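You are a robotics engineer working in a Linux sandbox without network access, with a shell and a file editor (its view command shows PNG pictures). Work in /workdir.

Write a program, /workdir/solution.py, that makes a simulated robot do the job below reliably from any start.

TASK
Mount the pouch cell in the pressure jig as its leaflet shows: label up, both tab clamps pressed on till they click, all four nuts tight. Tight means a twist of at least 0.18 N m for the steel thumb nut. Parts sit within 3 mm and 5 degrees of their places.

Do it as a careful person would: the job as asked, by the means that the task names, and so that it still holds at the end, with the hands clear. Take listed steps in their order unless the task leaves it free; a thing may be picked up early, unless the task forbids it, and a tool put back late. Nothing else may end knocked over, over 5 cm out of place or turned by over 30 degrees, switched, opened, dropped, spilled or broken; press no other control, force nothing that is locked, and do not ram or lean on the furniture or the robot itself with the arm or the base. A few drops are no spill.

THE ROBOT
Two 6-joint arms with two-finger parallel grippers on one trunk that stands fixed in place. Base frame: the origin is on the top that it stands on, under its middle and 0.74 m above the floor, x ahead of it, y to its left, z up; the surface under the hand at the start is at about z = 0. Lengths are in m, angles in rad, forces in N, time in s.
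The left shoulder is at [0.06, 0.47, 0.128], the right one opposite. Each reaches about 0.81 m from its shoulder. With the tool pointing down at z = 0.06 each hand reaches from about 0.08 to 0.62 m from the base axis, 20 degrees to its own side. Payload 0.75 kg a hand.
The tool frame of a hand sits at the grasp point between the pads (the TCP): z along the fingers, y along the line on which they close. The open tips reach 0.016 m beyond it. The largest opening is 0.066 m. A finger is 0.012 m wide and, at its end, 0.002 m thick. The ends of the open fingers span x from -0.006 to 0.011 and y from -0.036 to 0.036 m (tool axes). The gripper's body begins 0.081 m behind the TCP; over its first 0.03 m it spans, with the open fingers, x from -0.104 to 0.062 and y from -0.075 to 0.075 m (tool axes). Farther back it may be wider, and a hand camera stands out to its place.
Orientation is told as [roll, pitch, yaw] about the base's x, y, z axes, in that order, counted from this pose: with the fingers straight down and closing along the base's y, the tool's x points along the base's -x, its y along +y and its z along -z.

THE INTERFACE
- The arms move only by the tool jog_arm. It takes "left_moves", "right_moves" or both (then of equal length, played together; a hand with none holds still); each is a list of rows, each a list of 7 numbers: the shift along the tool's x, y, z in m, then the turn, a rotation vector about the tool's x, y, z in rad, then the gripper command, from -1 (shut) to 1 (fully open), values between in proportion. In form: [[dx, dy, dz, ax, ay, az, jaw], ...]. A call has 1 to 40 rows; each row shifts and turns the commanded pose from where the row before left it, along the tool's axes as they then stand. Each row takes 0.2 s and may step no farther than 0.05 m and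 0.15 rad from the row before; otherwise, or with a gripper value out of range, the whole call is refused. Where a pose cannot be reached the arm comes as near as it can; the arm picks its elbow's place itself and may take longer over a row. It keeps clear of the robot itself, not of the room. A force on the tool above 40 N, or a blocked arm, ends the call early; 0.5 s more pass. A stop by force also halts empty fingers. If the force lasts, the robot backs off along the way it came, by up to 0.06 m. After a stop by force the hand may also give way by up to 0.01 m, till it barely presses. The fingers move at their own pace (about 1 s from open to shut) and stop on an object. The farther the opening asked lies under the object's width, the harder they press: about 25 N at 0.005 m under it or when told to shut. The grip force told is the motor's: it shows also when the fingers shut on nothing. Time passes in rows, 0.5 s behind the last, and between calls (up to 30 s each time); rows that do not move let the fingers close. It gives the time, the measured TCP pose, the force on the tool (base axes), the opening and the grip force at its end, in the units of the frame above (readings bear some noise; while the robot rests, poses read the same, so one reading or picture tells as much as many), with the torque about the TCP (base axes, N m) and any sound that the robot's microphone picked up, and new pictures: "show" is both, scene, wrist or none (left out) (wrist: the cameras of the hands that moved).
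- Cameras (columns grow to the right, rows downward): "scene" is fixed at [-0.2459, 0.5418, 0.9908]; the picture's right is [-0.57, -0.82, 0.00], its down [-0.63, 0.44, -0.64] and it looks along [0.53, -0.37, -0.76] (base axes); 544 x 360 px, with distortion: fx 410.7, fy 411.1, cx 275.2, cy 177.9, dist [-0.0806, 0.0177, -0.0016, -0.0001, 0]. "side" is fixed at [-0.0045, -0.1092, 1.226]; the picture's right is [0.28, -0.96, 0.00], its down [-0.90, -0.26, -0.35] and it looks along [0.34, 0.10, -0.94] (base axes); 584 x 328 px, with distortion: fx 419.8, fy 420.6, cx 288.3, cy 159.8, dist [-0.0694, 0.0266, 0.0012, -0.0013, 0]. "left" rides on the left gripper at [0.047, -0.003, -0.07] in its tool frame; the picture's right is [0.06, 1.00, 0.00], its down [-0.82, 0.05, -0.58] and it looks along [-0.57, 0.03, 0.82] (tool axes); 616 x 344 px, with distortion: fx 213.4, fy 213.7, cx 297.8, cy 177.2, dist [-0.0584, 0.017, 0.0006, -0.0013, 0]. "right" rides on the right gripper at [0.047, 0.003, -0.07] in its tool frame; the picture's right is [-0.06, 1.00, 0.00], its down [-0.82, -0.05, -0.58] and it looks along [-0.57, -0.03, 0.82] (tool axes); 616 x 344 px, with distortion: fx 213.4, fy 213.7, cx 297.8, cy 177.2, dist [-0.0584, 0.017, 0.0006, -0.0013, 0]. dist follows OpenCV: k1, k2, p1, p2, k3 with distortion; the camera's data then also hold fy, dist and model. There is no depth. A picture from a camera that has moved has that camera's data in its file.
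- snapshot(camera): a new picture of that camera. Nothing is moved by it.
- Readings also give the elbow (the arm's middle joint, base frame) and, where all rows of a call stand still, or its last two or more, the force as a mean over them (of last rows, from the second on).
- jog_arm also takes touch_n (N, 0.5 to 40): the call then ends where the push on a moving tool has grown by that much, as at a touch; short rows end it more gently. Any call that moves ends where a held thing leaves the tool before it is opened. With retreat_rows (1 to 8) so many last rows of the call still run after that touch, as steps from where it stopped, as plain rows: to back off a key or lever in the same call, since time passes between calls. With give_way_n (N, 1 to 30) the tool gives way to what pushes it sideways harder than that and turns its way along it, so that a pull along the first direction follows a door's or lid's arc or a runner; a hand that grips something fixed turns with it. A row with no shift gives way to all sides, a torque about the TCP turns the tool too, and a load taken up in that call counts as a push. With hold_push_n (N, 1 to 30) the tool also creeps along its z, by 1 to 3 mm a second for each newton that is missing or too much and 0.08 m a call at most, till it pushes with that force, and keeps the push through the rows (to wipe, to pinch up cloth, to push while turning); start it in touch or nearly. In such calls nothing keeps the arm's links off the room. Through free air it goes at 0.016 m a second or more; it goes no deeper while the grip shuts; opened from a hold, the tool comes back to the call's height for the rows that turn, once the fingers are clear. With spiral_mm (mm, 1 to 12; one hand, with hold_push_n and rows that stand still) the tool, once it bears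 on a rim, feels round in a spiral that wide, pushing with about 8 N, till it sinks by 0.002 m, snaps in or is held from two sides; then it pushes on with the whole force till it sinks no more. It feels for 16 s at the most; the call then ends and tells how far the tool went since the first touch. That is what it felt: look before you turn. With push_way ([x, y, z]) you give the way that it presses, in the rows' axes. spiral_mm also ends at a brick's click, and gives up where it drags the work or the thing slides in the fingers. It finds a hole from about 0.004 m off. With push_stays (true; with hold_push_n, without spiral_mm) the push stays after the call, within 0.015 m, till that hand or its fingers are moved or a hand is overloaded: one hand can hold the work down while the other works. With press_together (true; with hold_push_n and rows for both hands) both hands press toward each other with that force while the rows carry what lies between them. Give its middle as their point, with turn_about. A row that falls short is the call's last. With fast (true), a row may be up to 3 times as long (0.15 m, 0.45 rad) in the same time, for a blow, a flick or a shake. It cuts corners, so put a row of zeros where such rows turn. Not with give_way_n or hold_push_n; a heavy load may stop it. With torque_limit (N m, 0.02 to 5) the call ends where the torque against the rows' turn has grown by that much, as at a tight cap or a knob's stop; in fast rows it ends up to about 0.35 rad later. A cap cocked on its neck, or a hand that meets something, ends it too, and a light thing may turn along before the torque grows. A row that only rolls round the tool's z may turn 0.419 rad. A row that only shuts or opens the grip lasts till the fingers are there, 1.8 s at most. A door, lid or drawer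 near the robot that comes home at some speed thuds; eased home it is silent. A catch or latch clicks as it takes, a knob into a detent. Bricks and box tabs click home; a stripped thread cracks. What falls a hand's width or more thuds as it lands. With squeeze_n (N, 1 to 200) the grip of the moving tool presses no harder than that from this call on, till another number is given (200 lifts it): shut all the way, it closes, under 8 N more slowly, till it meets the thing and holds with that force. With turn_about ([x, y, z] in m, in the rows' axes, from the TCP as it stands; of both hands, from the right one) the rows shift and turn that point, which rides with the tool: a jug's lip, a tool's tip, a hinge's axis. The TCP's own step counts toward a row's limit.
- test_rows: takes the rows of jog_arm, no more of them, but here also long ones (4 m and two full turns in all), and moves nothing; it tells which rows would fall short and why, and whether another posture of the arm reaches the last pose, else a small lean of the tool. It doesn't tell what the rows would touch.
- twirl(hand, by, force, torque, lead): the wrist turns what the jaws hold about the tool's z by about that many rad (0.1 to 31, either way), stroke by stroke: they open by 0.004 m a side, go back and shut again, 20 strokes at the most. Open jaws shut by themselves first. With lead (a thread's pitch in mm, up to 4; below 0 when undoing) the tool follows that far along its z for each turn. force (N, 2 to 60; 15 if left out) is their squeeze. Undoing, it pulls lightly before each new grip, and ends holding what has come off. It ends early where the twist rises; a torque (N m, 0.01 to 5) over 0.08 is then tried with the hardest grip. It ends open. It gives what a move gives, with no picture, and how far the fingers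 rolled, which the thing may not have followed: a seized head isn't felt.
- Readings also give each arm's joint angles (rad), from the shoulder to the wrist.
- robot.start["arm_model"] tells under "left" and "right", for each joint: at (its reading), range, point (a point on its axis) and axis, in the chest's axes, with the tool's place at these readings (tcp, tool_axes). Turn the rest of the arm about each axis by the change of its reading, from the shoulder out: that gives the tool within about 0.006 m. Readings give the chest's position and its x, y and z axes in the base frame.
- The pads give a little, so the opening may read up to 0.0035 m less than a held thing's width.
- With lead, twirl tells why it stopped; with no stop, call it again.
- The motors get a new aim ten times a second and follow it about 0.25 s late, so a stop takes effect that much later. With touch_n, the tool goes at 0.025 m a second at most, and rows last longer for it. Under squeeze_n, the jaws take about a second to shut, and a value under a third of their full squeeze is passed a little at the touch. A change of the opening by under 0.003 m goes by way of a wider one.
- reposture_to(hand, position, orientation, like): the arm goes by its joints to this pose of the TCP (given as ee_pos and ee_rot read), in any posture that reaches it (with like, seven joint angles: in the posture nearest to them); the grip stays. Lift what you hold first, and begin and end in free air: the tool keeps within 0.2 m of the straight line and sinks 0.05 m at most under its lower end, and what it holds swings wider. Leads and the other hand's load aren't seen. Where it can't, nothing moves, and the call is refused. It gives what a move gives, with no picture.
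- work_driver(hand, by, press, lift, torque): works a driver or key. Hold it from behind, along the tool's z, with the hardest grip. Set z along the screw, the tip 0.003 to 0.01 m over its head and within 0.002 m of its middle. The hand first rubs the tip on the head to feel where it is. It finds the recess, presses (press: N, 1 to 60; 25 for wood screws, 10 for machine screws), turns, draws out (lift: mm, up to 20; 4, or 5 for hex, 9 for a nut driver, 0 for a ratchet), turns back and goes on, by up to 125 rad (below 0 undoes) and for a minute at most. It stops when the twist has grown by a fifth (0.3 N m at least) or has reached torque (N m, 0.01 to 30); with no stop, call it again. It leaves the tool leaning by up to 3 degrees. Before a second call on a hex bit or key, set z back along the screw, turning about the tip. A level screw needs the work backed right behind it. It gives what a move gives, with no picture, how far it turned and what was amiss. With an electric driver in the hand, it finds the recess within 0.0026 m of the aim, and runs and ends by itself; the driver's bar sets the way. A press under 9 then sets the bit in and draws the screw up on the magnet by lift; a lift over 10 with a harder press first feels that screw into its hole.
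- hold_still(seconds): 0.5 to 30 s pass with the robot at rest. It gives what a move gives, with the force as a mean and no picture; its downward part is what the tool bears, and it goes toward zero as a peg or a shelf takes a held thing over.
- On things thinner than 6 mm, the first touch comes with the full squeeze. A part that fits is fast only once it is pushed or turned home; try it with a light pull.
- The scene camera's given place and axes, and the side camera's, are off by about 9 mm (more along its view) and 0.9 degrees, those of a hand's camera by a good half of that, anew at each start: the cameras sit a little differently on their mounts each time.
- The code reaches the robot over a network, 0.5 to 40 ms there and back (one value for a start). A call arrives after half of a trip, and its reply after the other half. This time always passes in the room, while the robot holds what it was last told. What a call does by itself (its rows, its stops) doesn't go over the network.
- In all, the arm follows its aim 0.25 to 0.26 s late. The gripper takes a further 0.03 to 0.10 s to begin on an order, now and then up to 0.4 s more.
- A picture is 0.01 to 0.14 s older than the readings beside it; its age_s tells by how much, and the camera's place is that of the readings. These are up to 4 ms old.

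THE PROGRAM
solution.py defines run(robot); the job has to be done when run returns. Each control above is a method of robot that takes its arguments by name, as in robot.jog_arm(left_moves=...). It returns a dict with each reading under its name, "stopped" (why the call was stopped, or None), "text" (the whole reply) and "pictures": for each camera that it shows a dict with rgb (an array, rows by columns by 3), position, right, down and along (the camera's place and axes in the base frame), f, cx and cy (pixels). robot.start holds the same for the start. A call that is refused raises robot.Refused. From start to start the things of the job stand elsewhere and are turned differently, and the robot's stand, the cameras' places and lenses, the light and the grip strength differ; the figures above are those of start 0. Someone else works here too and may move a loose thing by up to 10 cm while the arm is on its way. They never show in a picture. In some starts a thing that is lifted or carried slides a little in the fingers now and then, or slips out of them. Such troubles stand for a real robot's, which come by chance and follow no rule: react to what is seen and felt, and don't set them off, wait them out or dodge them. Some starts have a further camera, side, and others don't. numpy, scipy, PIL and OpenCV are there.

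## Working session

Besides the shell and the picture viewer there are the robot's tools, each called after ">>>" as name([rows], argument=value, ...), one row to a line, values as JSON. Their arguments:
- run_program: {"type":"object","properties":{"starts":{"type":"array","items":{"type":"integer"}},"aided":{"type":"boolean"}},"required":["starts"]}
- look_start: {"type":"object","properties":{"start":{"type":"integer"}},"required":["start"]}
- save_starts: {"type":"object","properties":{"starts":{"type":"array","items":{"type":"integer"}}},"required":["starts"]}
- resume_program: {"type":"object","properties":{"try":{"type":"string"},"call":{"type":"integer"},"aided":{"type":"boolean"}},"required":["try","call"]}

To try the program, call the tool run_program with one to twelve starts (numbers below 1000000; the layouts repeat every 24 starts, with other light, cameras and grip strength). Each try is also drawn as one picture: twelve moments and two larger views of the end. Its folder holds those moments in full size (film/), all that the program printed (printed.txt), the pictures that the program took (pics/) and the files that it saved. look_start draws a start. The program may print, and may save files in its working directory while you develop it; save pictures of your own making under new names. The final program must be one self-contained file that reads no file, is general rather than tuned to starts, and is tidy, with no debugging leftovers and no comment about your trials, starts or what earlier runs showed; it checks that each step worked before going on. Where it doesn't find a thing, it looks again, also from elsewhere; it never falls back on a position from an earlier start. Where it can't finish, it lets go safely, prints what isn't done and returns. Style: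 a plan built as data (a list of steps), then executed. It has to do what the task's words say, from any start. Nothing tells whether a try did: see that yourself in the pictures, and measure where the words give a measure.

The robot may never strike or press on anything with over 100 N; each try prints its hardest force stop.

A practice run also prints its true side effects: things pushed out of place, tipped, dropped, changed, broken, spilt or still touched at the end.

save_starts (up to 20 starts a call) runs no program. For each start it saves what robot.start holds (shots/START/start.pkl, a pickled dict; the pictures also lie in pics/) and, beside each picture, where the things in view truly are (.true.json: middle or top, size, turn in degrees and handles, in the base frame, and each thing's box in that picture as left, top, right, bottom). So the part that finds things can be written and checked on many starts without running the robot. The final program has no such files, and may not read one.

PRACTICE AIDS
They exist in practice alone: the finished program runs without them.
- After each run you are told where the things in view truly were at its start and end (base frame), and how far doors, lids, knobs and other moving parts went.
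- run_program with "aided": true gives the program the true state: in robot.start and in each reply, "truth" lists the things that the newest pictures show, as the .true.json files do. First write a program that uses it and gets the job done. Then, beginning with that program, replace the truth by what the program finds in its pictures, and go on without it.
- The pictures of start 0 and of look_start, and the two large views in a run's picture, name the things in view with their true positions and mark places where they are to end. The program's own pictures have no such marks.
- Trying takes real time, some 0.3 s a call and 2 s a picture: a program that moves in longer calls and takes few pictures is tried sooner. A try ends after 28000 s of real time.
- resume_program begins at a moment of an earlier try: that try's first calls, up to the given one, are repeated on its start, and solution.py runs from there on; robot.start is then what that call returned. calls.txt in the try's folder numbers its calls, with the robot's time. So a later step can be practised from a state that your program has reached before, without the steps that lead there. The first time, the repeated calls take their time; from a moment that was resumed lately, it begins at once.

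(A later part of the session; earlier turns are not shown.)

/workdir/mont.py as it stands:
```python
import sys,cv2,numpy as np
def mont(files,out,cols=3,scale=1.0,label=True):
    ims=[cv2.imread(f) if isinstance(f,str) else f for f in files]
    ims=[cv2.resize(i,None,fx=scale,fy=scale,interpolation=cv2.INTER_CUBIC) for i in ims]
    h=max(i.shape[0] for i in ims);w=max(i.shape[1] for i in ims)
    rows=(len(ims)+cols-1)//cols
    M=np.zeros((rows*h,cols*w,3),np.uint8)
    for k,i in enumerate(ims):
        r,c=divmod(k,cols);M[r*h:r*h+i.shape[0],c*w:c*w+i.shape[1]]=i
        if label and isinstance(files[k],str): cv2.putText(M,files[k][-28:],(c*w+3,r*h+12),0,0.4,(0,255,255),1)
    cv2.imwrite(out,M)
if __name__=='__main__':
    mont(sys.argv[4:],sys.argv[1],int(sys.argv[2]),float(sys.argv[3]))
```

```bash
cd /workdir && cat src/80_mount.py src/50_plan.py dev/rec.py dev/x3.py dev/ed.py build.py lg
```

```text
# ---------------------------------------------------------------- mounting

class Fitter(Handler):
    """Mounts parts on the jig."""

    @property
    def jig(self):
        return self.bench.loose(JIG)[0]

    def refit_jig(self, views):
        jig = self.jig
        mounted = [body for body in self.bench.bodies if body.seat is not None]
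        pose = fit(JIG.shape, jig.pose, views, self.bench.near(jig.middle, 0.1, jig), doubt_of(2, 1, 0.5, 1))
        d=untwist(inverse(jig.pose)@pose);jig.pose=pose;log('  jig',d[:3]/MM,d[3:]/DEG,'%.2f'%self.bench.shown(jig,views)) #DBG
        jig.pose = pose
        for body in mounted:
            body.pose = pose @ body.seat

    def over(self, seat, height):
        """The tool pose that has the held part so high over its seat."""
        return self.jig.pose @ shifted(seat, height * UP) @ self.grip.hold

    def sight(self):
        view = self.arm.look()
        self.check_hold(view)
        self.refit_jig([view])

    def bring(self, kind, place, height, release=0.0):
        """Fetches a part and holds it so high over its place; gives the seat with the turn chosen for it."""
        self.fetch(kind, self.jig.pose @ frame(MM * np.array(place) + release * UP))
        seat = shifted(inverse(self.jig.pose) @ self.grip.end, -release * UP)
        self.travel(self.over(seat, height))
        self.sight()
        return seat

    def verify(self, body, seat):
        self.arm.open(WIDEST)
        views=[self.arm.look()]
        self.refit_jig(views)
        body.pose = fit(body.kind.shape, self.jig.pose @ seat, views, self.bench.near(body.middle, 0.06, body), doubt_of(2, 2, 3, 3))
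        d=untwist(inverse(self.jig.pose@seat)@body.pose);log(' VERIFY',d[:3]/MM,d[3:]/DEG,'%.2f'%self.bench.shown(body,views));SHOW(views,body) #DBG
        body.seat = seat

    def probe(self,seat,hs):
        for h in hs:
            self.arm.push(self.over(seat,h*MM));r=self.arm.reply
            log('   probe',h,self.arm.miss(self.over(seat,h*MM))/MM,r['left_ft_force'],[l for l in r['text'].split('\n') if 'click' in l or 'sound' in l])

    def lay_in(self, kind, place):
        release = (19.5 - place[2]) * MM
        seat = self.bring(kind, place, (POST_HEIGHT + 20 - place[2]) * MM, release)
        body = self.held
        self.arm.glide(self.over(seat, release + 18 * MM))
        self.sight()
        self.arm.settle(self.over(seat, release + 7 * MM), 0.5 * MM)
        self.probe(seat,[release/MM])
        self.let_go(4 * MM, 80 * MM)
        self.verify(body, seat)

    def clip_on(self, kind, place):
        seat = self.bring(kind, place, 40 * MM)
        body = self.held
        self.arm.glide(self.over(seat, 16 * MM))
        self.sight()
        self.arm.settle(self.over(seat, 11 * MM))
        self.probe(seat,[8,6,4,3,2,1,0,-1,-2,-3,-4,-5,-6,-2,0])
        self.sight()
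        self.let_go(4 * MM, 50 * MM)
        self.verify(body, seat)

    def thread_on(self, kind, place):
        entry = (POST_HEIGHT - place[2]) * MM
        seat = self.bring(kind, place, entry + 22 * MM)
        body = self.held
        self.arm.glide(self.over(seat, entry + 6 * MM))
        self.sight()
        self.arm.settle(self.over(seat, entry + 2 * MM))
        self.probe(seat,entry/MM+np.array([0,-2,-4,-6]))
        self.sight()
        self.probe(seat,[*np.arange(entry/MM-12,3,-10),2,0,-2])
        self.let_go(5 * MM, entry + 20 * MM)
        self.verify(body, seat)


# ---------------------------------------------------------------- choosing grips

WIDEST = 0.066
STEEPEST = 56 * DEG
LIFT = 0.04
WAIST_ROOM = 0.093          # the robot keeps the hand this far from the arm's upright axis
LEAFLET_SLANT = 60 * DEG    # it leans back from somewhere behind the mat
CLUTTER_HEIGHT = 0.085      # allowed for on either side of the mat


@dataclass
class Grip:
    hold: np.ndarray        # the tool's pose in the part's frame
    width: float
    gape: float             # the opening with which the fingers come down
    end: np.ndarray         # the part's pose where it is let go
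    cost: float             # how awkward it is to take the part so


@functools.cache
def holds(kind):
    """All ways to hold a kind: the tool poses in its frame, the widths, and which come straight from above."""
    poses, widths = [], []
    for pinch in kind.pinches:
        square = about(2, np.pi / 2 * (not pinch.axis)) @ about(0, np.pi / 2 * (pinch.axis == 2))
        spins = [turned(yaw) for yaw in np.arange(0, 360, 15 if pinch.axis is None else 360) * DEG]
        flips = [0] if len(spins) > 1 else [0, np.pi]
        for spin, flip, pitch in itertools.product(spins, flips, np.arange(0, 360, 5) * DEG):
            pose = (spin @ frame(MM * np.array(pinch.point), square @ about(1, pitch) @ about(2, flip))
                    @ frame((-pinch.ahead * MM, 0, -PINCH_DEPTH)))
            if hand(round(pinch.width) + 6).distance(carry(inverse(pose), kind.shape.skin)).min() > 1.5 * MM:
                poses.append(pose)
                widths.append(pinch.width * MM)
    poses = np.array(poses)
    return poses, np.array(widths), poses[:, 2, 2] < -0.999


class Planner:
    """Weighs tool poses by reach, slant and room round the hand."""

    def __init__(self, rig, bench, part):
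        self.rig, self.part, self.mat, self.floor = rig, part, bench.mat.pose, bench.floor
        skins = np.vstack([body.skin for body in bench.bodies if body is not part])
        self.obstacles = skins[skins[:, 2] > MAT_TOP + 0.5 * MM]
        on_mat = carry(inverse(self.mat), (part or bench.mat).skin)
        self.fence = np.maximum(MAT_HALF + MM * np.array([25, 38]),
                                [on_mat[:, 0].max() + 15 * MM, np.abs(on_mat[:, 1]).max() + 3 * MM])

    def room(self, tool, gape):
        """How near the hand comes to things, to the table, or to what may stand beyond the mat."""
        shape = hand(round(gape / MM))
        points = carry(tool, shape.points)
        height = points[:, 2] - self.floor(points - MM * np.sign(points - self.mat[:3, 3]))
        if height.min() < 0.5 * MM:
            return -np.inf
        x, y, z = carry(inverse(self.mat), points).T
        inside = np.minimum(self.fence[0] - x + z / np.tan(LEAFLET_SLANT),
                            np.maximum(self.fence[1] - np.abs(y), z - CLUTTER_HEIGHT))
        near = self.obstacles[length((self.obstacles - tool[:3, 3])[:, :2]) < 0.1 + 1.5 * self.obstacles[:, 2]]
        from_waist = self.rig.kinematics.distance(points[shape.points[:, 2] < -0.05]).min() - WAIST_ROOM
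        return min(inside.min(), from_waist, height[shape.points[:, 2] < -0.05].min(),
                   shape.distance(carry(inverse(tool), near)).min() if len(near) else 1)

    def passage(self, tool, gape, load):
        """The room round the hand and, if `load` gives its pose in the tool frame, round the held part."""
        room = min(self.room(tool, gape), tool[2, 3] - 22 * MM)
        if load is not None:
            part = Body(self.part.kind, tool @ load)
            near = self.obstacles[length(self.obstacles - part.middle) < 0.12]
            room = min(room, part.skin[:, 2].min() - MAT_TOP, *np.sort(part.distance(near))[:1])
        return room

    def strain(self, tool):
        """The cost of a pose for the arm alone; it has to be reached from above."""
        q = self.rig.joints(tool)
        if q is None or self.rig.joints(shifted(tool, LIFT * UP)) is None:
            return np.inf
        return ((lean(tool) / (30 * DEG)) ** 2 + (tool[2, 1] / 0.25) ** 2 + 0.15 * q[5] ** 2 + 0.3 * q[3] ** 2
                + 0.6 * (q[2] < 0.65))

    def cost(self, tool, gape):
        strain = self.strain(tool)
        return strain + crowding(self.room(tool, gape)) if strain < np.inf else strain

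    def choose(self, ends, straight):
        """The best grip with which the part can be taken and brought to one of the (pose, cost) ends."""
        poses, widths, from_above = holds(self.part.kind)
        tools = self.part.pose @ poses
        usable = (tools[:, 2, 2] < -np.cos(STEEPEST)) & (np.abs(tools[:, 2, 1]) < 0.5) & (from_above | (not straight))
        best, least = None, 40.0
        for strain, i in sorted((self.strain(tools[i]), i) for i in np.flatnonzero(usable)):
            options = [(cost + self.strain(end @ poses[i]), end) for end, cost in ends
                       if strain + cost < least and (end @ poses[i])[2, 2] < -np.cos(STEEPEST)]
            options = sorted(options, key=first)[:6]
            if not options or strain + options[0][0] >= least:
                continue
            taking, tool, gape = self.approach(tools[i], widths[i], -tools[i][:3, 2] if straight else UP)
            hold = inverse(self.part.pose) @ tool
            for cost, end in options:
                cost += strain + taking
                if cost < least and (cost := cost + crowding(self.room(end @ hold, widths[i] + 4 * MM))) < least:
                    best, least = Grip(hold, widths[i], gape, end, strain + taking), cost
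        return best

    def approach(self, tool, width, upward):
        """The cost, pose and opening for a pinch; where room is short it is taken higher and opened less."""
        best = (np.inf, tool, width)
        for (rise, shallow), (slack, narrow) in itertools.product(((0, 0), (1.6, 0.7), (3.2, 2.5)),
                                                                  ((15, 0), (10, 0.3), (6, 1))):
            if shallow + narrow < best[0] and width + slack * MM < WIDEST + MM:
                raised, gape = shifted(tool, rise * MM * upward), width + slack * MM
                best = min(best, (shallow + narrow + crowding(self.room(raised, gape)), raised, gape), key=first)
        return best

    def stopovers(self):
        """(pose, cost) for each way to set the part down so that it can be taken better."""
        kind, spot = self.part.kind, frame(self.free_spot())
        return [(spot @ turned(yaw) @ kind.lying(axis, degrees + flip), 8 * (rank > 0))
                for rank, (axis, degrees) in enumerate(kind.ways)
                for flip in ((0,) if kind.period else (0, 180)) for yaw in np.arange(0, 360, 30) * DEG]

    def free_spot(self):
        """A level place within easy reach, far from all things and near the part."""
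        grid = np.array([[x, y, 0] for x in np.arange(0.1, 0.5, 0.01) for y in np.arange(0, 0.48, 0.01)])
        gap = cKDTree(self.obstacles[:, :2]).query(grid[:, :2])[0]
        tall = cKDTree(self.obstacles[self.obstacles[:, 2] > 0.05, :2]).query(grid[:, :2])[0]
        edge = np.abs((np.abs(carry(inverse(self.mat), grid)[:, :2]) - MAT_HALF).max(1))
        reach = self.rig.kinematics.distance(grid)
        worth = np.minimum(gap, 0.06) + 0.5 * np.minimum(tall, 0.12) - 0.06 * length(grid - self.part.middle)
        spot = grid[np.argmax(worth - (edge < 0.028) - (reach > 0.5) - (reach < 0.22))]
        return spot + self.floor(spot) * UP


def crowding(room):
    return 5 * np.exp(-max(room, -0.1) / (2.5 * MM)) + 0.5 * np.exp(-max(room, 0) / (10 * MM))


def first(pair):
    return pair[0]


# ---- DEV recorder
import pickle, time, traceback
np.set_printoptions(precision=1, suppress=True, linewidth=200)
LOG = []; TAG = ['']; OUT = open('log.txt', 'w'); PK = open('calls.pkl', 'wb'); NCALL=[0]
def log(*a): print(*a, file=OUT, flush=True)
class Rec:
    def __init__(s, robot):
        s._r = robot; s.start = robot.start; s.Refused = robot.Refused; s.last = robot.start
        pickle.dump(dict(tag='start', name='start', kw={}, r=robot.start), PK)
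    def __getattr__(s, name):
        def call(**kw):
            r = getattr(s._r, name)(**kw); NCALL[0]+=1
            if 'left_ee_pos' in r: s.last = r
            pickle.dump(dict(tag=TAG[0], name=name, kw=kw, r={**s.last, **r}), PK); PK.flush()
            return r
        return call
GL=[];SH=[]
def SHOW(views,*bodies):
    for v in views: SH.append((NCALL[0],TAG[0],v.rgb,v.q,v.opening,[(b.kind.name,b.pose.copy()) for b in bodies]))
def dump(f):
    pickle.dump(dict(GL=GL,SH=SH,errors=f.rig.errors,stand=f.rig.stand,gains=f.rig.gains),open('dbg.pkl','wb'))
def state(f):
    pickle.dump(dict(errors=f.rig.errors,stand=f.rig.stand,gains=f.rig.gains,aim=f.arm.aim,jaws=f.arm.jaws,bias=f.arm.bias,bodies=[(b.kind.name,b.pose,b.score,b.seat) for b in f.bench.bodies]),open('state%d.pkl'%NCALL[0],'wb'))
def restore(f,path):
    D=pickle.load(open('/workdir/runs/'+path,'rb'));KN={k.name:k for k in KINDS};f.rig.adopt(D['errors']);f.rig.stand=D['stand'];f.rig.gains=D['gains'];f.arm.aim=D['aim'];f.arm.jaws=D['jaws'];f.arm.bias=D['bias']
    f.bench=Bench(Body(MAT,D['bodies'][0][1]),f.rig.kinematics.shoulder);f.bench.bodies+=[Body(KN[a],P,sc,se) for a,P,sc,se in D['bodies'][2:]]

RES='017_start12/state37.pkl'
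def run(robot):
    robot=Rec(robot);f=Fitter(robot)
    try:
        TAG[0]='survey'
        if robot.start['t']>1: NCALL[0]=int(RES.split('state')[1][:-4]);restore(f,RES)
        else: f.get_bearings();state(f)
        for m,k,p in [('lay_in',PAD,(0,0,0)),('lay_in',CELL,(0,0,8)),('clip_on',RED_CLAMP,(16,-68.5,14)),('clip_on',BLACK_CLAMP,(-16,-68.5,14)),('lay_in',PAD,(0,0,18)),('thread_on',PRESSURE_PLATE,(0,0,26)),('thread_on',SPRING,(-50,-30,34))][sum(b.seat is not None for b in f.bench.bodies):]:
            TAG[0]=k.name;log('==',k.name,NCALL,robot.last['t']);getattr(f,m)(k,p);state(f)
    except Exception: log(traceback.format_exc())
    dump(f)
import glob
def sub(f,a,b,cnt=1):
    f=glob.glob('/workdir/src/%s*'%f)[0] if len(f)<3 else f
    s=open(f).read();assert a in s,(f,a);open(f,'w').write(s.replace(a,b,cnt))
def cut(f,a,z,b):
    """replace from the start of a up to (not including) z"""
    f=glob.glob('/workdir/src/%s*'%f)[0] if len(f)<3 else f
    s=open(f).read();i=s.index(a);j=s.index(z,i+1) if z else len(s);open(f,'w').write(s[:i]+b+s[j:])
"""build.py [extra files]: concatenates src/*.py (+ extras) into solution.py"""
import sys,glob
open('solution.py','w').write(''.join(open(f).read() for f in sorted(glob.glob('src/*.py'))+sys.argv[1:]))
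#!/bin/bash
# lg run [from pattern]
grep -v '^    \|array(\|^$\|^  File\|^Traceback' runs/$1/log.txt | sed -n "/${2:-.}/,/${3:-NEVER}/p" | cut -c1-220
```

```bash
cd /workdir && cat src/30_camera.py src/40_fit.py src/45_search.py
```

```text
# ---------------------------------------------------------------- camera

class Rig:
    """Where the tool and its camera truly are for given joint readings."""

    MOUNT = twist(np.array([0.04729, -0.00281, -0.07007, -0.4899, -0.4619, 1.4595]))

    def __init__(self, start):
        self.kinematics = Kinematics(start)
        self.gains = np.ones(3, np.float32)
        self.stand = np.eye(4)
        self.adopt(np.zeros(12))
        shot = start["pictures"][HAND]
        self.lens = np.array([[shot["f"], 0, shot["cx"] - 0.5], [0, shot["fy"], shot["cy"] - 0.5], [0, 0, 1]])
        self.size = shot["rgb"].shape[1::-1]
        self.maps = cv2.initUndistortRectifyMap(
            self.lens, np.array(shot["dist"]), None, self.lens, self.size, cv2.CV_32FC1)
        grid = np.dstack(np.meshgrid(*map(range, self.size)))
        self.pixel_rays = np.float32(self.rays(grid.reshape(-1, 2))).reshape(*grid.shape[:2], 3)

    def adopt(self, errors):
        self.errors = errors
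        self.mount = twist(errors[6:]) @ self.MOUNT
        self.masks = {}

    def tool(self, q):
        return self.stand @ self.kinematics.forward(q + self.errors[:6])

    def joints(self, pose, margin=0.12):
        q = self.kinematics.solve(inverse(self.stand) @ pose, margin)
        return None if q is None else q - self.errors[:6]

    def rays(self, pixels):
        return unit(np.c_[pixels, np.ones(len(pixels))] @ np.linalg.inv(self.lens).T)

    def beside_fingers(self, opening_mm):
        """Mask of the pixels that the fingers leave free."""
        if opening_mm not in self.masks:
            mask = np.zeros(self.size[::-1], np.uint8)
            mask[3:-3, 3:-3] = 255
            rim = 4 if self.errors.any() else 24
            for piece in fingers(opening_mm).pieces:
                image = carry(inverse(self.mount), piece.points) @ self.lens.T
                image = image[image[:, 2] > 0.004]
                outline = cv2.convexHull((image[:, :2] / image[:, 2:]).round().astype(np.int32))
                cv2.fillConvexPoly(mask, outline, 0)
                cv2.polylines(mask, [outline], True, 0, rim)
            self.masks[opening_mm] = mask
        return self.masks[opening_mm]

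    def balance(self, views):
        """Sets the colour gains so that the mat shows in its own colour."""
        colours = np.vstack([view.rgb[view.open_pixels() > 0][::7] for view in views]).astype(float)
        red, green, blue = colours.T
        self.gains = np.float32(MAT_RGB / np.median(colours[(blue > 1.25 * red) & (green > 1.15 * red)], axis=0))

    def hsv(self, rgb):
        hsv = cv2.cvtColor(np.float32(rgb * self.gains), cv2.COLOR_RGB2HSV)
        hsv[..., 0] -= 360 * (hsv[..., 0] > 300)
        return hsv


class View:
    """An undistorted picture of the hand camera with the readings it was taken at."""

    def __init__(self, rig, reply):
        self.rig = rig
        self.q = rig.kinematics.read(reply)
        self.opening = reply[HAND + "_opening"]
        self.rgb = cv2.remap(reply["pictures"][HAND]["rgb"], *rig.maps, cv2.INTER_CUBIC)
        self.place()

    def tints(self):
        """For each pixel, how like each colour it is, from 0 to 255; a hole is darker than all round it."""
        hsv = self.rig.hsv(self.rgb)
        tints = {colour: likeness(hsv, ranges) for colour, ranges in COLOURS.items()}
        filled = cv2.morphologyEx(hsv[..., 2], cv2.MORPH_CLOSE, np.ones((15, 15)))
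        tints["hole"] = np.maximum(tints["hole"], np.clip(3 * (0.88 - hsv[..., 2] / (filled + 1)), 0, 1))
        return np.uint8(255 * cv2.merge(list(tints.values())))

    def place(self):
        self.tool = self.rig.tool(self.q)
        self.camera = self.tool @ self.rig.mount
        self.eye = self.camera[:3, 3]
        self.projection = self.rig.lens @ inverse(self.camera)[:3]

    def open_pixels(self):
        return self.rig.beside_fingers(round(self.opening / MM))

    def pixels(self, points):
        """Where points show, and whether that is in the picture and clear of the fingers."""
        projection = self.projection
        image = points @ projection[:, :3].T + projection[:, 3]
        pixels = image[:, :2] / np.maximum(image[:, 2:], 1e-3)
        column, row = np.clip(pixels, 0, np.array(self.rig.size) - 1).round().astype(int).T
        return pixels, (image[:, 2] > 0.02) & (self.open_pixels()[row, column] > 0)

    def sample(self, pixels):
        flat = pixels.reshape(len(pixels), -1, 2).astype(np.float32)
        colours = cv2.remap(self.rgb, flat, None, cv2.INTER_CUBIC, borderMode=cv2.BORDER_REPLICATE)
        return colours.reshape(*pixels.shape[:-1], 3).astype(np.float32)

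    def features(self):
        """Rays and descriptors of keypoints, found in the picture as seen from straight above."""
        lens = np.array([[260.0, 0, 400], [0, 260, 400], [0, 0, 1]])
        upright = lens @ about(0, np.pi) @ self.camera[:3, :3] @ np.linalg.inv(self.rig.lens)
        grey = cv2.warpPerspective(cv2.cvtColor(self.rgb, cv2.COLOR_RGB2GRAY), upright, (800, 800),
                                   flags=cv2.INTER_CUBIC, borderMode=cv2.BORDER_REPLICATE)
        mask = cv2.erode(cv2.warpPerspective(self.open_pixels(), upright, (800, 800)), np.ones((9, 9)))
        points, marks = cv2.SIFT_create(1200, contrastThreshold=0.015,
                                        enable_precise_upscale=True).detectAndCompute(grey, mask)
        pixels = cv2.perspectiveTransform(np.array([[p.pt for p in points]]), np.linalg.inv(upright))[0]
        headings = np.array([p.angle for p in points]) * DEG
        return self.rig.rays(pixels), headings, np.sqrt(marks / marks.sum(1, keepdims=True))


def match_features(views):
    """Pairs of rays that show the same spot: both view numbers and both rays."""
    features = [view.features() for view in views]
    pairs = []
    for i, j in itertools.combinations(range(len(views)), 2):
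        if length(views[i].eye - views[j].eye) < 0.02:
            continue
        (rays_a, headings_a, marks_a), (rays_b, headings_b, marks_b) = features[i], features[j]
        unlike = 1 - marks_a @ marks_b.T
        nearest = unlike.argmin(1)
        two = np.partition(unlike, 1, axis=1)
        sure = ((unlike.argmin(0)[nearest] == np.arange(len(nearest))) & (two[:, 0] < 0.55 * two[:, 1])
                & (np.abs(wrap(headings_a - headings_b[nearest])) < 0.5))
        pairs += [(i, j, a, b) for a, b in zip(rays_a[sure], rays_b[nearest[sure]])]
    return [np.array(column) for column in zip(*pairs)]


# ---------------------------------------------------------------- fitting shapes to pictures

@dataclass
class Edges:
    """What was met on search lines across a shape's visible edge points."""
    points: np.ndarray
    pixels: np.ndarray
    across: np.ndarray      # each line's direction in the picture
    slopes: np.ndarray      # pixels along the line per shift and turn of the shape
    offsets: np.ndarray     # where on the line the picture has edges
    support: np.ndarray     # how clear each of them is, with the right colour inside
    pull: np.ndarray        # the same, but less where that colour goes on outside


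def in_sight(view, points, blockers):
    """Pixels of points, and which of them none of the (shape, pose) blockers hides."""
    pixels, seen = view.pixels(points)
    ahead = unit(points - view.eye)
    for shape, pose in blockers:
        away = pose[:3, 3] - view.eye
        near = seen & (away @ away - (ahead @ away) ** 2 < shape.size ** 2)
        if near.any():
            back = inverse(pose)
            seen[near] = ~shape.hides(carry(back, points[near]), carry(back, view.eye))
    return pixels, seen


def find_edges(view, shape, pose, blockers, reach):
    """Searches `reach` pixels either way across each visible edge point."""
    eye = carry(inverse(pose), view.eye)
    outline = shape.outline(eye)
    points = carry(pose, outline)
    pixels, seen = in_sight(view, points, [(shape, pose), *blockers])
    normals = np.cross(unit(outline - eye), shape.tangents)
    seen &= length(normals) > 0.2
    if not seen.any():
        return None
    outward = np.where((normals * (outline - shape.middles)).sum(1, keepdims=True) < 0, -1, 1)
    contour = (np.einsum("nij,nj->ni", shape.flanks, eye - outline).prod(1) < 0)[seen, None]
    points, pixels, normals = points[seen], pixels[seen], (outward * normals)[seen] @ pose[:3, :3].T
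    across = normals @ view.camera[:3, :2]
    gain = view.rig.lens[0, 0] / ((points - view.eye) @ view.camera[:3, 2] * length(across))
    slopes = gain[:, None] * np.c_[normals, np.cross(points - pose[:3, 3], normals)]

    across = unit(across)
    steps = np.arange(-2 * reach - 3, 2 * reach + 4) / 2
    lanes = (across[:, ::-1] * [-1, 1])[:, None] * np.array([-1.0, 0, 1])[:, None]
    strips = view.sample((pixels[:, None] + lanes)[:, :, None] + across[:, None, None] * steps[:, None])
    profile = strips.mean(1)
    change = ((profile[:, 3:-1] - profile[:, 1:-3]) ** 2 - (strips[:, 2] - strips[:, 0])[:, 2:-2] ** 2).mean(2)
    strength = np.sqrt(np.maximum(change, 0))
    before, peak, after = strength[:, :-2], strength[:, 1:-1], strength[:, 2:]
    offsets = steps[3:-3] + np.clip(0.25 * (after - before) / np.maximum(2 * peak - before - after, 1e-6), -1, 1)
    contrast = (peak / (2.5 + 0.04 * profile[:, 3:-3].mean(2))) ** 2 * (peak > before) * (peak >= after)
    painted = likeness(view.rig.hsv(profile), shape.paints[seen, None])
    support = contrast / (1 + contrast) * (0.25 + 0.75 * np.where(
        contour, painted[:, :-6], np.maximum(painted[:, :-6], painted[:, 6:])))
    return Edges(points, pixels, across, slopes, offsets, support, support * (1 - 0.65 * painted[:, 6:]))


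def edges_in(views, shape, pose, blockers, reach):
    return [edges for view in views if (edges := find_edges(view, shape, pose, blockers, reach))]


def doubt_of(sideways_mm, up_mm, tilt_deg, turn_deg):
    """Covariance of a pose, as shift and turn in base axes."""
    return np.diag(np.r_[MM * np.array([sideways_mm, sideways_mm, up_mm]),
                         DEG * np.array([tilt_deg, tilt_deg, turn_deg])] ** 2)


def fit(shape, pose, views, blockers, doubt, reaches=(6, 3, 2)):
    """The pose near the given one at which the shape's edges lie on those of the pictures."""
    guess, firmness = pose, np.linalg.inv(doubt)
    for reach in reaches:
        found = edges_in(views, shape, pose, blockers, reach)
        if not found:
            break
        slopes, offsets, pull = (np.vstack([getattr(edges, name) for edges in found])
                                 for name in ("slopes", "offsets", "pull"))
        strayed = np.r_[(pose - guess)[:3, 3], rotvec(pose[:3, :3] @ guess[:3, :3].T)]
        change = np.zeros(6)
        for width in np.geomspace(reach / 2, max(0.5, reach / 6), 8):
            shares = pull * np.exp(-0.5 * ((offsets - (slopes @ change)[:, None]) / width) ** 2)
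            total = shares.sum(1) + 1e-9
            weighted = slopes.T * total / (total + 0.3) / (2 * width) ** 2
            change = np.linalg.solve(weighted @ slopes + firmness,
                                     weighted @ ((shares * offsets).sum(1) / total) - firmness @ strayed)
        pose = frame(pose[:3, 3] + change[:3], rot(change[3:]) @ pose[:3, :3])
    return pose


def agreement(shape, pose, views, blockers):
    """How well the pictures show the shape's edges and colours at a pose, from 0 to 1."""
    found = edges_in(views, shape, pose, blockers, 2)
    met = np.concatenate([np.zeros(5)] + [(edges.support * np.exp(-0.5 * (edges.offsets / 0.8) ** 2)).max(1)
                                          for edges in found])
    names, numbers = np.unique(shape.colours, return_inverse=True)
    channels = np.array([list(COLOURS).index(name) for name in names])
    counts, right = np.full(len(names), 1e-6), np.zeros(len(names))
    for view in views:
        pixels, seen = in_sight(view, carry(pose, shape.spots), [(shape, pose), *blockers])
        column, row = pixels[seen].round().astype(int).T
        counts += np.bincount(numbers[seen], minlength=len(names))
        right += np.bincount(numbers[seen], view.tints[row, column, channels[numbers[seen]]] / 255, len(names))
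    return met.mean() * np.exp(np.average(np.log(0.1 + 0.9 * right / counts), weights=np.sqrt(counts)))


def calibrate(rig, views, matches, anchor=None):
    """Finds the joint and mount errors under which the rays of matched features meet.

    An anchor, a (shape, pose) of known size, fixes the scale better. Gives the number of features that agree.
    """
    first, second, rays_a, rays_b = matches
    marks = []
    for view in views if anchor else []:
        if edges := find_edges(view, *anchor, [], 2):
            best = np.argmax(edges.pull / (1 + edges.offsets ** 2), axis=1)[:, None]
            clear = np.take_along_axis(edges.support, best, 1)[:, 0] > 0.5
            pixels = edges.pixels + edges.across * np.take_along_axis(edges.offsets, best, 1)
            marks.append((view, edges.points[clear], pixels[clear], edges.across[clear]))

    def misses(errors):
        rig.adopt(errors[:12])
        for each in views:
            each.place()
        cameras = np.array([each.camera for each in views])
        a = np.einsum("nij,nj->ni", cameras[first, :3, :3], rays_a)
        b = np.einsum("nij,nj->ni", cameras[second, :3, :3], rays_b)
        base = cameras[second, :3, 3] - cameras[first, :3, 3]
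        across_a, across_b = np.cross(base, a), np.cross(base, b)
        gaps = [rig.lens[0, 0] * (across_a * b).sum(1) / np.hypot(length(across_a), length(across_b))]
        for each, points, seen_at, across in marks:
            image = carry(each.projection @ twist(errors[12:]), points)
            gaps.append(0.4 * ((image[:, :2] / image[:, 2:] - seen_at) * across).sum(1))
        return np.concatenate(gaps)

    doubt = np.array([0.002, 0.03, 0.03, 0.06, 0.05, 0.05] + [0.004] * 3 + [0.007] * 3 + [0.1] * 6)
    errors = np.r_[rig.errors, np.zeros(6)]
    for scale in [*np.geomspace(12, 0.35, 0 if anchor else 16), *[0.35] * 5]:
        miss = misses(errors)
        slope = np.array([misses(errors + step) - miss for step in 1e-6 * np.eye(18)]) / 1e-6
        weighted = slope / (scale * (1 + (miss / (2 * scale)) ** 2)) ** 2
        errors = errors - np.linalg.solve(weighted @ slope.T + np.diag(doubt ** -2),
                                          weighted @ miss + errors / doubt ** 2)
    return np.count_nonzero(np.abs(misses(errors)[:len(first)]) < 0.6)


# ---------------------------------------------------------------- searching

class Evidence:
    """For a grid of points over the table: how far the views agree on each colour there."""

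    CELL, LAYER, LAYERS, RIM = 2 * MM, 3 * MM, 14, 50

    def __init__(self, views, low, high):
        self.low = np.array(low)
        columns, rows = ((np.array(high) - low) / self.CELL).astype(int) + 1
        self.places = self.low + self.CELL * np.dstack(np.meshgrid(range(columns), range(rows)))
        sums = np.zeros((self.LAYERS, rows, columns, len(COLOURS)), np.float32)
        for view in views:
            steepness = np.maximum(-view.rig.pixel_rays @ np.float32(view.camera[2, :3]), 0)
            weight = (view.open_pixels() > 0) * steepness ** 4 * np.float32(0.25 / view.eye[2]) ** 2
            planes = view.tints * weight[..., None]
            for level, layer in enumerate(sums):
                grid = [[self.CELL, 0, low[0]], [0, self.CELL, low[1]], [0, 0, level * self.LAYER], [0, 0, 1]]
                layer += cv2.warpPerspective(planes, view.projection @ grid, (columns, rows),
                                             flags=cv2.INTER_LINEAR | cv2.WARP_INVERSE_MAP)
        total = sums[..., list(COLOURS).index("mirror")] / 255 + 0.02
        self.shares = {colour: np.pad(np.uint8(sums[..., i] / total), [(0, 0)] + 2 * [(self.RIM, self.RIM)])
                       for i, colour in enumerate(COLOURS)}

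    def mean(self, colour, points):
        """For each place: the mean share of the colour at these offsets from it."""
        rows, columns = self.places.shape[:2]
        total = np.zeros((rows, columns), np.uint16)
        for x, y, z in np.round(points / [self.CELL, self.CELL, self.LAYER]).astype(int) + [self.RIM, self.RIM, 0]:
            total += self.shares[colour][min(max(z, 0), self.LAYERS - 1), y:y + rows, x:x + columns]
        return total / np.float32(255 * len(points))

    def match(self, shape, pose):
        """For each place: how like the shape, lying so, the colours are."""
        seen = ~shape.hides(shape.spots, carry(inverse(pose), 10 * UP))
        spots, colours = carry(pose, shape.spots[seen]), shape.colours[seen]
        names, counts = np.unique(colours, return_counts=True)
        weights = np.float32(counts ** 0.3 / (counts ** 0.3).sum())
        score = np.prod([(self.mean(name, thinned(spots[colours == name], 50)) + 0.02) ** weight
                         for name, weight in zip(names, weights)], axis=0)
        outline, main = carry(pose, shape.skin), names[counts.argmax()]
        around = outline[np.argmax(outline @ spokes(12).T, axis=0)] + 7 * MM * spokes(12)
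        around[:, 2] = outline[:, 2].max()
        return score if main == "metal" else score * (1 - 0.8 * self.mean(main, around))

    def proposals(self, kind, free, count):
        """Groups of likely poses at the `count` likeliest of the free places."""
        peaks = []
        for rest, floor in itertools.product(kind.rests(), (0.0, MAT_TOP)):
            pose = shifted(rest, floor * UP)
            score = cv2.GaussianBlur(self.match(kind.shape, pose), (0, 0), 0.6) * free
            for _ in range(count):
                _, best, _, (x, y) = cv2.minMaxLoc(score)
                peaks.append((best, self.places[y, x], shifted(pose, [*self.places[y, x], 0])))
                cv2.circle(score, (x, y), 7, 0, -1)
        groups = []
        for best, place, pose in sorted(peaks, key=lambda peak: -peak[0]):
            poses = next((poses for middle, poses in groups if length(middle - place) < 14 * MM), None)
            if poses is not None:
                poses.append(pose)
            elif best > 0.15:
                groups.append((place, [pose]))
        return [poses for _, poses in groups[:count]]

    def mat_poses(self):
        """Both ways in which the mat can lie on the largest patch of its colour."""
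        blue = cv2.morphologyEx(np.uint8(self.mean("mat", MAT_TOP * UP[None]) > 0.5), cv2.MORPH_OPEN, np.ones((5, 5)))
        outlines = cv2.findContours(blue, cv2.RETR_EXTERNAL, cv2.CHAIN_APPROX_SIMPLE)[0]
        if not outlines:
            raise Trouble("the kit mat is not in sight")
        middle, (width, depth), degrees = cv2.minAreaRect(max(outlines, key=cv2.contourArea))
        return [frame([*(self.low + self.CELL * np.array(middle)), 0],
                      about(2, (degrees + 90 * (width > depth) + flip) * DEG)) for flip in (0, 180)]


def thinned(points, count):
    return points[np.random.default_rng(0).permutation(len(points))[:count]]


@dataclass(eq=False)
class Body:
    kind: Kind
    pose: np.ndarray
    score: float = 0.0
    seat: np.ndarray = None     # once mounted, its pose on the jig

    @property
    def middle(self):
        return carry(self.pose, self.kind.shape.middle)

    @property
    def skin(self):
        return carry(self.pose, self.kind.shape.skin)

    def distance(self, points):
        return self.kind.shape.distance(carry(inverse(self.pose), points))


class Bench:
    """What is known to lie where."""

    CONVINCING = 0.2

    def __init__(self, mat, shoulder):
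        self.mat = mat
        self.bodies = [mat, Body(Kind("robot", 1, robot_shape(shoulder), 2 * np.pi), np.eye(4))]

    def loose(self, kind):
        return [body for body in self.bodies if body.kind is kind and body.seat is None]

    def near(self, place, reach, but=None):
        """(shape, pose) of the bodies that come within reach of a place."""
        return [(body.kind.shape, body.pose) for body in self.bodies
                if body is not but and length((body.pose[:3, 3] - place)[:2]) < reach + body.kind.shape.size]

    def shown(self, body, views):
        return agreement(body.kind.shape, body.pose, views, self.near(body.middle, 0.06, body))

    def floor(self, points):
        """The height of the table or the mat under points."""
        return MAT_TOP * (np.abs(carry(inverse(self.mat.pose), points)[..., :2]) < MAT_HALF).all(-1)

    def hover(self, kind, pose):
        """How far a part at this pose is above what it should rest on."""
        skin = carry(pose, kind.shape.skin)
        return (skin[:, 2] - self.floor(skin + 1.5 * MM * np.sign(skin - self.mat.middle))).min() - kind.foot

    def laid_flat(self, kind, pose):
        """The nearest pose in which the part lies in one of its usual ways."""
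        ups = [pose[:3, :3] @ kind.lying(*way)[2, :3] for way in kind.ways]
        middle = carry(pose, kind.shape.middle)
        pose = frame(middle, rot(np.cross(max(ups, key=lambda up: up[2]), UP))) @ shifted(pose, -middle)
        return shifted(pose, -self.hover(kind, pose) * UP)

    def examine(self, kind, poses, views, but=None):
        """The resting body that fits best when starting from the first few different ones among the poses."""
        blockers = self.near(poses[0][:3, 3], 0.06, but)
        distinct, found = [], []
        for pose in poses:
            pose = shifted(pose, -self.hover(kind, pose) * UP)
            if len(distinct) < 1 + 2 * len(kind.ways) and not any(alike(kind, pose, other) for other in distinct):
                distinct.append(pose)
        for pose in distinct:
            free = kind.righted(fit(kind.shape, pose, views, blockers, doubt_of(5, 2.5, 8, 12)))
            flat = fit(kind.shape, self.laid_flat(kind, free), views, blockers, doubt_of(3, 0.3, 0.4, 8), (3, 2))
            for fitted, credit in ((free, 0.93), (flat, 1.0)):
                credit /= 1 + (self.hover(kind, fitted) / (5 * MM)) ** 2
                found.append(Body(kind, kind.righted(fitted), credit * agreement(kind.shape, fitted, views, blockers)))
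        return max(found, key=lambda body: body.score)

    def search(self, kind, evidence, views):
        """Adds those of a kind that are still missing, as far as the views show them."""
        missing = kind.count - sum(body.kind is kind for body in self.bodies)
        if not missing:
            return
        free = np.ones(evidence.places.shape[:2], np.uint8)
        for body in self.bodies:
            for piece in body.kind.shape.pieces[body.kind is MAT:]:
                cells = (carry(body.pose, piece.points)[:, :2] - evidence.low) / evidence.CELL
                cv2.fillConvexPoly(free, cv2.convexHull(cells.round().astype(np.int32)), 0)
        found = [self.examine(kind, poses, best_views(views, carry(poses[0], kind.shape.spots), 4))
                 for poses in evidence.proposals(kind, free, missing + 2)]
        self.last=found
        for body in sorted(found, key=lambda body: -body.score):
            free = all(other.distance(body.middle[None])[0] > 2 * MM for other in self.bodies if other.kind is not MAT)
            if missing and free and body.score > self.CONVINCING:
                self.bodies.append(body)
                missing -= 1


def alike(kind, pose, other):
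    turn = inverse(other) @ pose
    angle = length(rotvec(turn[:3, :3])) if kind.period else lean(turn)
    return length(carry(turn, kind.shape.middle) - kind.shape.middle) < 8 * MM and angle < 20 * DEG


def best_views(views, points, count):
    def worth(view):
        return view.pixels(points)[1].mean() * view.eye[2] / length(view.eye - points.mean(0)) ** 3

    return sorted(views, key=worth)[-count:]


def level_on_mat(rig, views):
    """Finds the mat and shifts the frame so that the table under it lies level at height zero."""
    poses = [fit(MAT.shape, pose, views, [], doubt_of(5, 8, 1.5, 1), (12, 6, 3, 2))
             for pose in Evidence(views, *WORK_AREA).mat_poses()]
    seen = max(poses, key=lambda pose: agreement(MAT.shape, pose, views, []))
    level = frame(seen[:3, 3] * [1, 1, 0], about(2, heading(seen)))
    rig.stand = level @ inverse(seen) @ rig.stand
    for view in views:
        view.place()
    return Body(MAT, level)
```

```bash
cd /workdir && ./lg 019_start12; cat dev/sh.py dev/tx.py; ls runs runs/019_start12 shots | head -80; head -5 runs/019_start12/calls.txt; tail -3 runs/019_start12/calls.txt
```

```text
== silicone pad [37] 34.0
 inspect silicone pad [126.2 219.3   4.2] moved [ 0.5 -0.1  0.4] lean 0 score 0.68
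 plan 0.3 None
  confirm [-0.2 -0.   0. ] 0.71
  confirm [0.1 0.1 0.1] 0.67
   settle 1 [-0.2 -0.4  0. ] bias [-0.6  0.9 -0.5 -0.3  0.4  1.2]
  closed 49.2 19.1N
  hold [-0.6 -0.1  0.1] [ 0.2 -0.2 -0.3] 0.69 open 49.2
  hold [-0.  -0.   0.1] [-0.2  0.2  0.1] 0.70 open 49.2
  jig [-0.  -0.1 -0.2] [-0.  -0.1  0. ] 0.60
  hold [ 0.   0.  -0.1] [ 0.2 -0.1 -0.1] 0.67 open 49.2
  jig [-0.   0.   0.2] [ 0.1  0.  -0.1] 0.55
   settle 2 [0.2 0.2 0.2] bias [ 0.1 -0.1  0.4  0.3 -0.7 -0.8]
   probe 19.5 [ 0.7 -0.3  1.6] [-2.5, 2.7, 1.5] []
  jig [-0.1 -0.1  0. ] [-0.1  0.1  0. ] 0.63
 VERIFY [-0.1 -0.3 -0.6] [-0.3 -0.9 -0.3] 0.57
== pouch cell [64] 70.1
<run_path>.Trouble: the pouch cell cannot be looked at closely
from load import *
# sh.py run [tag substring | from-to calls] [size] [full]
KN={k.name:k for k in KINDS+[MAT]}
def dbg(n):
    D=pickle.load(open(f'runs/{n}/dbg.pkl','rb'));st=pickle.load(open(f'runs/{n}/calls.pkl','rb'))['r'];rig=Rig(st);rig.adopt(D['errors']);rig.stand=D['stand'];rig.gains=D['gains'];S=[]
    for c,tag,rgb,q,op,B in D['SH']:
        v=View.__new__(View);v.rig,v.q,v.opening,v.rgb=rig,q,op,rgb;v.place();v.call=c;v.tag=tag;v.items=[(KN[a].shape,P) for a,P in B];v.names=[a for a,P in B];S.append(v)
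    return rig,S,D
if __name__=='__main__':
    ims=[];size=int(sys.argv[3]) if len(sys.argv)>3 else 150;full=len(sys.argv)>4
    for n in sys.argv[1].split(','):
      rig,S,D=dbg(n);a=sys.argv[2] if len(sys.argv)>2 else ''
      for v in S:
        if (int(a.split('-')[0])<=v.call<=int(a.split('-')[1]) if '-' in a else a in v.tag):
            im=draw(v,v.items,1,False) if full else draw(v,v.items,3,size=size);cv2.putText(im,str(v.call),(2,12),0,.4,(0,255,255));ims.append(im)
    mont(ims,'v/a.png',2 if full else 1500//size)
from load import *
import re
L=calls(sys.argv[1])
for i in range(int(sys.argv[2]),min(len(L),int(sys.argv[3]))):
    if L[i]['name']=='snapshot':continue
    r=L[i]['r'];t=[l for l in r['text'].split('\n') if not re.match(r'(left_|right_|chest|t:)',l)]
    print(i,L[i]['name'][:5],r['t'],np.array(r['left_ee_pos'])*1e3,r['left_ft_force'],'%.1f'%(r['left_opening']*1e3),' '.join(t)[:int(sys.argv[4]) if len(sys.argv)>4 else 300])
runs:
003_start0
004_start9
005_start0
005_start17
005_start23
005_start9
006_start0
006_start16
006_start9
007_start1
007_start13
007_start14
007_start16
007_start2
007_start20
007_start21
007_start22
007_start3
007_start4
007_start5
007_start6
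008_start24
008_start31
008_start32
008_start33
008_start34
008_start35
008_start36
008_start39
008_start41
008_start42
008_start43
008_start47
009_start0
010_start0
011_start0
012_start0
013_start12
013_start18
013_start8
014_start12
015_start12
016_start12
016_start18
016_start8
017_start12
018_start12
019_start12

runs/019_start12:
calls.pkl
calls.txt
dbg.pkl
film
film.png
log.txt
pics
printed.txt
solution.py
state64.pkl

shots:
0
1
10
11
12
13
14
15
16
17
18
19
2
20
21
22
23
1 0.8 s reposture_to
2 3.3 s jog_arm
3 3.3 s snapshot
4 5.1 s jog_arm
5 5.1 s snapshot
62 68.8 s jog_arm
63 70.1 s jog_arm
64 70.2 s snapshot
```

View /workdir/start0/pics/000_side.png

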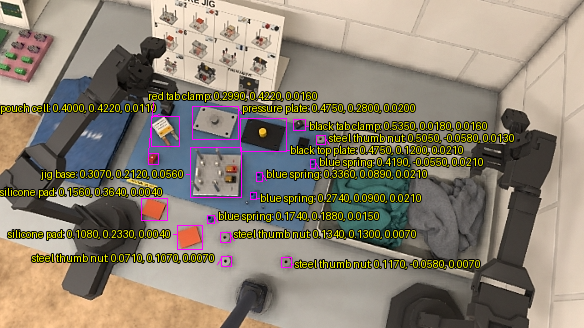

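```bash
cd /workdir && cat dev/pl.py dev/pl2.py dev/load.py
```

```text
from det import *
KN={k.name:k for k in KINDS+[MAT]}
def scene(n):
    L=pickle.load(open(f'shots/{int(n[9:])%24}/start.pkl','rb'));rig=Rig(L);st,D=pickle.load(open(f'v/det2_{n}.pkl','rb'));rig.stand=st
    B=Bench(Body(MAT,D[0][1]),rig.kinematics.shoulder);B.bodies+=[Body(KN[a],KN[a].righted(P)) for a,P in D[1:] if a in KN];return rig,B
SE={PAD:(0,0,0),CELL:(0,0,8),RED_CLAMP:(16,-68.5,14),BLACK_CLAMP:(-16,-68.5,14),PRESSURE_PLATE:(0,0,26),SPRING:(50,30,34),TOP_PLATE:(0,0,64),NUT:(50,30,82)}
def one(n):
    rig,B=scene(n);jig=B.loose(JIG)[0];o=[];t0=time.time()
    for b in B.bodies:
        if b.kind not in SE: continue
        p=Planner(rig,B,b);g=p.choose([(jig.pose@frame(np.array(SE[b.kind])*MM)@s,0) for s in b.kind.spins()],True)
        s='%s%s'%(b.kind.name[:2],'%.0f'%g.cost if g else '-')
        if not g or g.cost>7:
            g=p.choose(p.stopovers(),False)
            s+='(%.0f,%.0f>%.0f%s)'%(g.cost,lean(b.pose@g.hold)/DEG,lean(g.end@g.hold)/DEG,'L' if lean(g.end)>.6 else '') if g else '(NONE)'
        o.append(s)
    print(n[9:],'%.0fs'%(time.time()-t0),*o,flush=True)
if __name__=='__main__':
    import multiprocessing as mp
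    with mp.Pool(2) as p: p.map(one,[n for n in G if (len(sys.argv)<2 or n[9:] in sys.argv[1:])],1)
from pl import *
ims=[]
for n in G:
    rig,B=scene(n);jig=B.loose(JIG)[0];V=None
    for b in B.bodies:
        if b.kind not in SE: continue
        p=Planner(rig,B,b);g=p.choose(p.stopovers(),False)
        if not g or g.cost>8.5:
            if V is None: r,V,L=loadc(n,0);r.stand=rig.stand;[v.place() for v in V]
            v=best_views(V,b.skin,1)[0];im,m=slab(v,frame(b.middle),(62,62),2);im=im.copy()
            cv2.putText(im,'%s %s T%.0f z%.1f'%(n[9:],'%.0f'%g.cost if g else 'NONE',lean(b.pose)/DEG,b.skin[:,2].min()*1e3),(2,14),0,.5,(0,255,255));cv2.putText(im,'%.0f,%.0f r%.0f'%(*b.middle[:2]*1e3,rig.kinematics.distance(b.middle)*1e3),(2,240),0,.5,(0,255,255));ims.append(im)
mont(ims,'v/a.png',6)
import glob,pickle,sys,time,os
sys.path.insert(0,'/workdir')
for _f in sorted(glob.glob('/workdir/src/*.py')):
    exec(compile(open(_f).read(),_f,'exec'),globals())
from mont import mont
np.set_printoptions(precision=1,suppress=True,linewidth=190)
def load(name):
    L=pickle.load(open(f'/workdir/runs/{name}/log.pkl','rb'))
    rig=Rig(L[0]['r']); V=[]
    for l in L:
        if 'left' in l['r']['pictures']:
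            v=View(rig,l['r']); v.tag=l['tag']; v.truth=l['r'].get('truth'); V.append(v)
    return rig,V,L
def loadc(name,which=1):
    rig,V,L=load(name); rig.adopt(pickle.load(open(f'/workdir/v/cal_{name}.pkl','rb'))[which]); return rig,V,L
def tpose(t): return frame(t['centre'],about(2,t['yaw']*DEG))
def slab(v,pose,half,ppm,grid=10):
    """picture of the pose's xy plane; half=(hx,hy) mm"""
    w,h=int(2*half[0]*ppm),int(2*half[1]*ppm)
    A=np.array([[MM/ppm,0,-half[0]*MM],[0,-MM/ppm,half[1]*MM],[0,0,0],[0,0,1]])
    Hh=v.projection@pose@A
    im=cv2.warpPerspective(v.rgb[:,:,::-1],Hh,(w,h),flags=cv2.INTER_CUBIC|cv2.WARP_INVERSE_MAP)
    m=cv2.warpPerspective(v.open_pixels(),Hh,(w,h),flags=cv2.WARP_INVERSE_MAP)>0
    return im,m
def gridon(im,half,ppm,grid=10):
    im=np.ascontiguousarray(im.astype(np.uint8));o=im.copy()
    for a in range(-200,201,grid):
        x=int(round((a+half[0])*ppm));y=int(round((half[1]-a)*ppm))
        cv2.line(o,(x,0),(x,9999),(0,255,0),1);cv2.line(o,(0,y),(9999,y),(0,255,0),1)
    im=cv2.addWeighted(im,.75,o,.25,0)
    for a in range(-200,201,grid):
        x=int(round((a+half[0])*ppm));y=int(round((half[1]-a)*ppm))
        cv2.putText(im,str(a),(x,10),0,.35,(0,255,255));cv2.putText(im,str(a),(0,y),0,.35,(0,255,255))
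    return im
def medslab(V,pose,half,ppm):
    S=[slab(v,pose,half,ppm) for v in V]
    return gridon(sum(i*m[...,None].astype(float) for i,m in S)/np.maximum(sum(m[...,None].astype(float) for i,m in S),1),half,ppm)
def draw(v,items,scale=3,crop=True,blockers=(),size=None):
    im=cv2.resize(v.rgb[:,:,::-1],None,fx=scale,fy=scale,interpolation=cv2.INTER_CUBIC);allp=[]
    for sh,P in items:
        pts=carry(P,sh.outline(carry(inverse(P),v.camera[:3,3])))
        px,seen=in_sight(v,pts,[*items,*blockers]);allp+=list(px[seen])
        for u in px[seen]: cv2.circle(im,tuple(int(a) for a in np.round(((u+.5)*scale-.5)*16)),12,(0,255,0),-1,cv2.LINE_AA,4)
    if crop and allp:
        a=np.array(allp);c=(a.min(0)+a.max(0))/2;r=(a.max(0)-a.min(0)).max()/2+8
        im=cv2.getRectSubPix(im,(int(2*r*scale),)*2,tuple(c*scale))
    if size: im=cv2.resize(im,(size,size),interpolation=cv2.INTER_AREA)
    return im
def fitdims(make,dims,cases,fixed=(),rounds=(3,2,2,2,2),sd=2.):
    """cases: list of [pose,views]; joint fit of poses and dimensions"""
    keys=[k for k in dims if k not in fixed];dims=dict(dims);n=len(keys)
    for reach in rounds:
        mk=lambda d,v:make(**d,**({'w':v.opening/MM} if 'w' in make.__code__.co_varnames[:make.__code__.co_argcount] else {}))
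        A=[];O=[];W=[];cache={}
        for ci,(P,views) in enumerate(cases):
            for v in views:
                key=round(v.opening,4) if 'w' in make.__code__.co_varnames[:make.__code__.co_argcount] else 0
                if key not in cache: cache[key]=(mk(dims,v),[mk({**dims,k:dims[k]+1e-5},v) for k in keys])
                sh,sh2=cache[key]
                s,o,w,seen=find_edges(v,sh,P,[],reach);eye=carry(inverse(P),v.camera[:3,3])
                a=np.zeros((len(s),n+6*len(cases)));a[:,n+6*ci:n+6*ci+6]=s;o0=sh.outline(eye)
                for j,t in enumerate(sh2): a[:,j]=(((t.outline(eye)-o0)[seen]@P[:3,:3].T)*s[:,:3]).sum(1)/1e-5
                A.append(a);O.append(o);W.append(w)
        A,O,W=map(np.vstack,(A,O,W));x=np.zeros(A.shape[1]);pr=np.diag(np.r_[[sd**-2]*n,([1e4]*3+[100]*3)*len(cases)])
        for width in np.geomspace(reach/2,.5,10):
            sh_=W*np.exp(-.5*((O-(A@x)[:,None])/width)**2);t=sh_.sum(1)+1e-9;B=A.T*t/(t+.2)/(2*width)**2
            x=np.linalg.solve(B@A+pr,B@((sh_*O).sum(1)/t))
        for j,k in enumerate(keys): dims[k]+=x[j]
        for ci,c in enumerate(cases):
            d=x[n+6*ci:n+6*ci+6];c[0]=frame(c[0][:3,3]+d[:3],rot(d[3:])@c[0][:3,:3])
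    e=np.sqrt(np.diag(np.linalg.inv(B@A+pr)))
    print(' '.join(f'{k}={dims[k]:.2f}({e[j]:.2f})' for j,k in enumerate(keys)))
    return dims
def calls(name):
    f=open(f'/workdir/runs/{name}/calls.pkl','rb');L=[]
    while True:
        try: L.append(pickle.load(f))
        except Exception: return L
def load(name):
    L=pickle.load(open(f'/workdir/runs/{name}/log.pkl','rb')) if name<'008' else calls(name)
    rig=Rig(L[0]['r']); V=[]
    for i,l in enumerate(L):
        if 'left' in l['r']['pictures']:
            v=View(rig,l['r']); v.tag=l['tag']; v.call=i; v.truth=l['r'].get('truth'); V.append(v)
    return rig,V,L
def loadc(name,which=1):
    rig,V,L=load(name);f=f'/workdir/v/cal_{name}.pkl'
    if not os.path.exists(f):
        rig.calibrate([v for v in V if v.tag=='survey']);pickle.dump((rig.errors,rig.errors),open(f,'wb'))
    rig.adopt(pickle.load(open(f,'rb'))[which]); return rig,V,L

def loadc(name,which=1):
    rig,V,L=load(name);f=f'/workdir/v/cal_{name}.pkl';S=[v for v in V if v.tag=='survey'];rig.balance(S)
    if not os.path.exists(f):
        calibrate(rig,S,match_features(S));pickle.dump((rig.errors,rig.errors),open(f,'wb'))
    rig.adopt(pickle.load(open(f,'rb'))[which]);[v.place() for v in V]; return rig,V,L
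```

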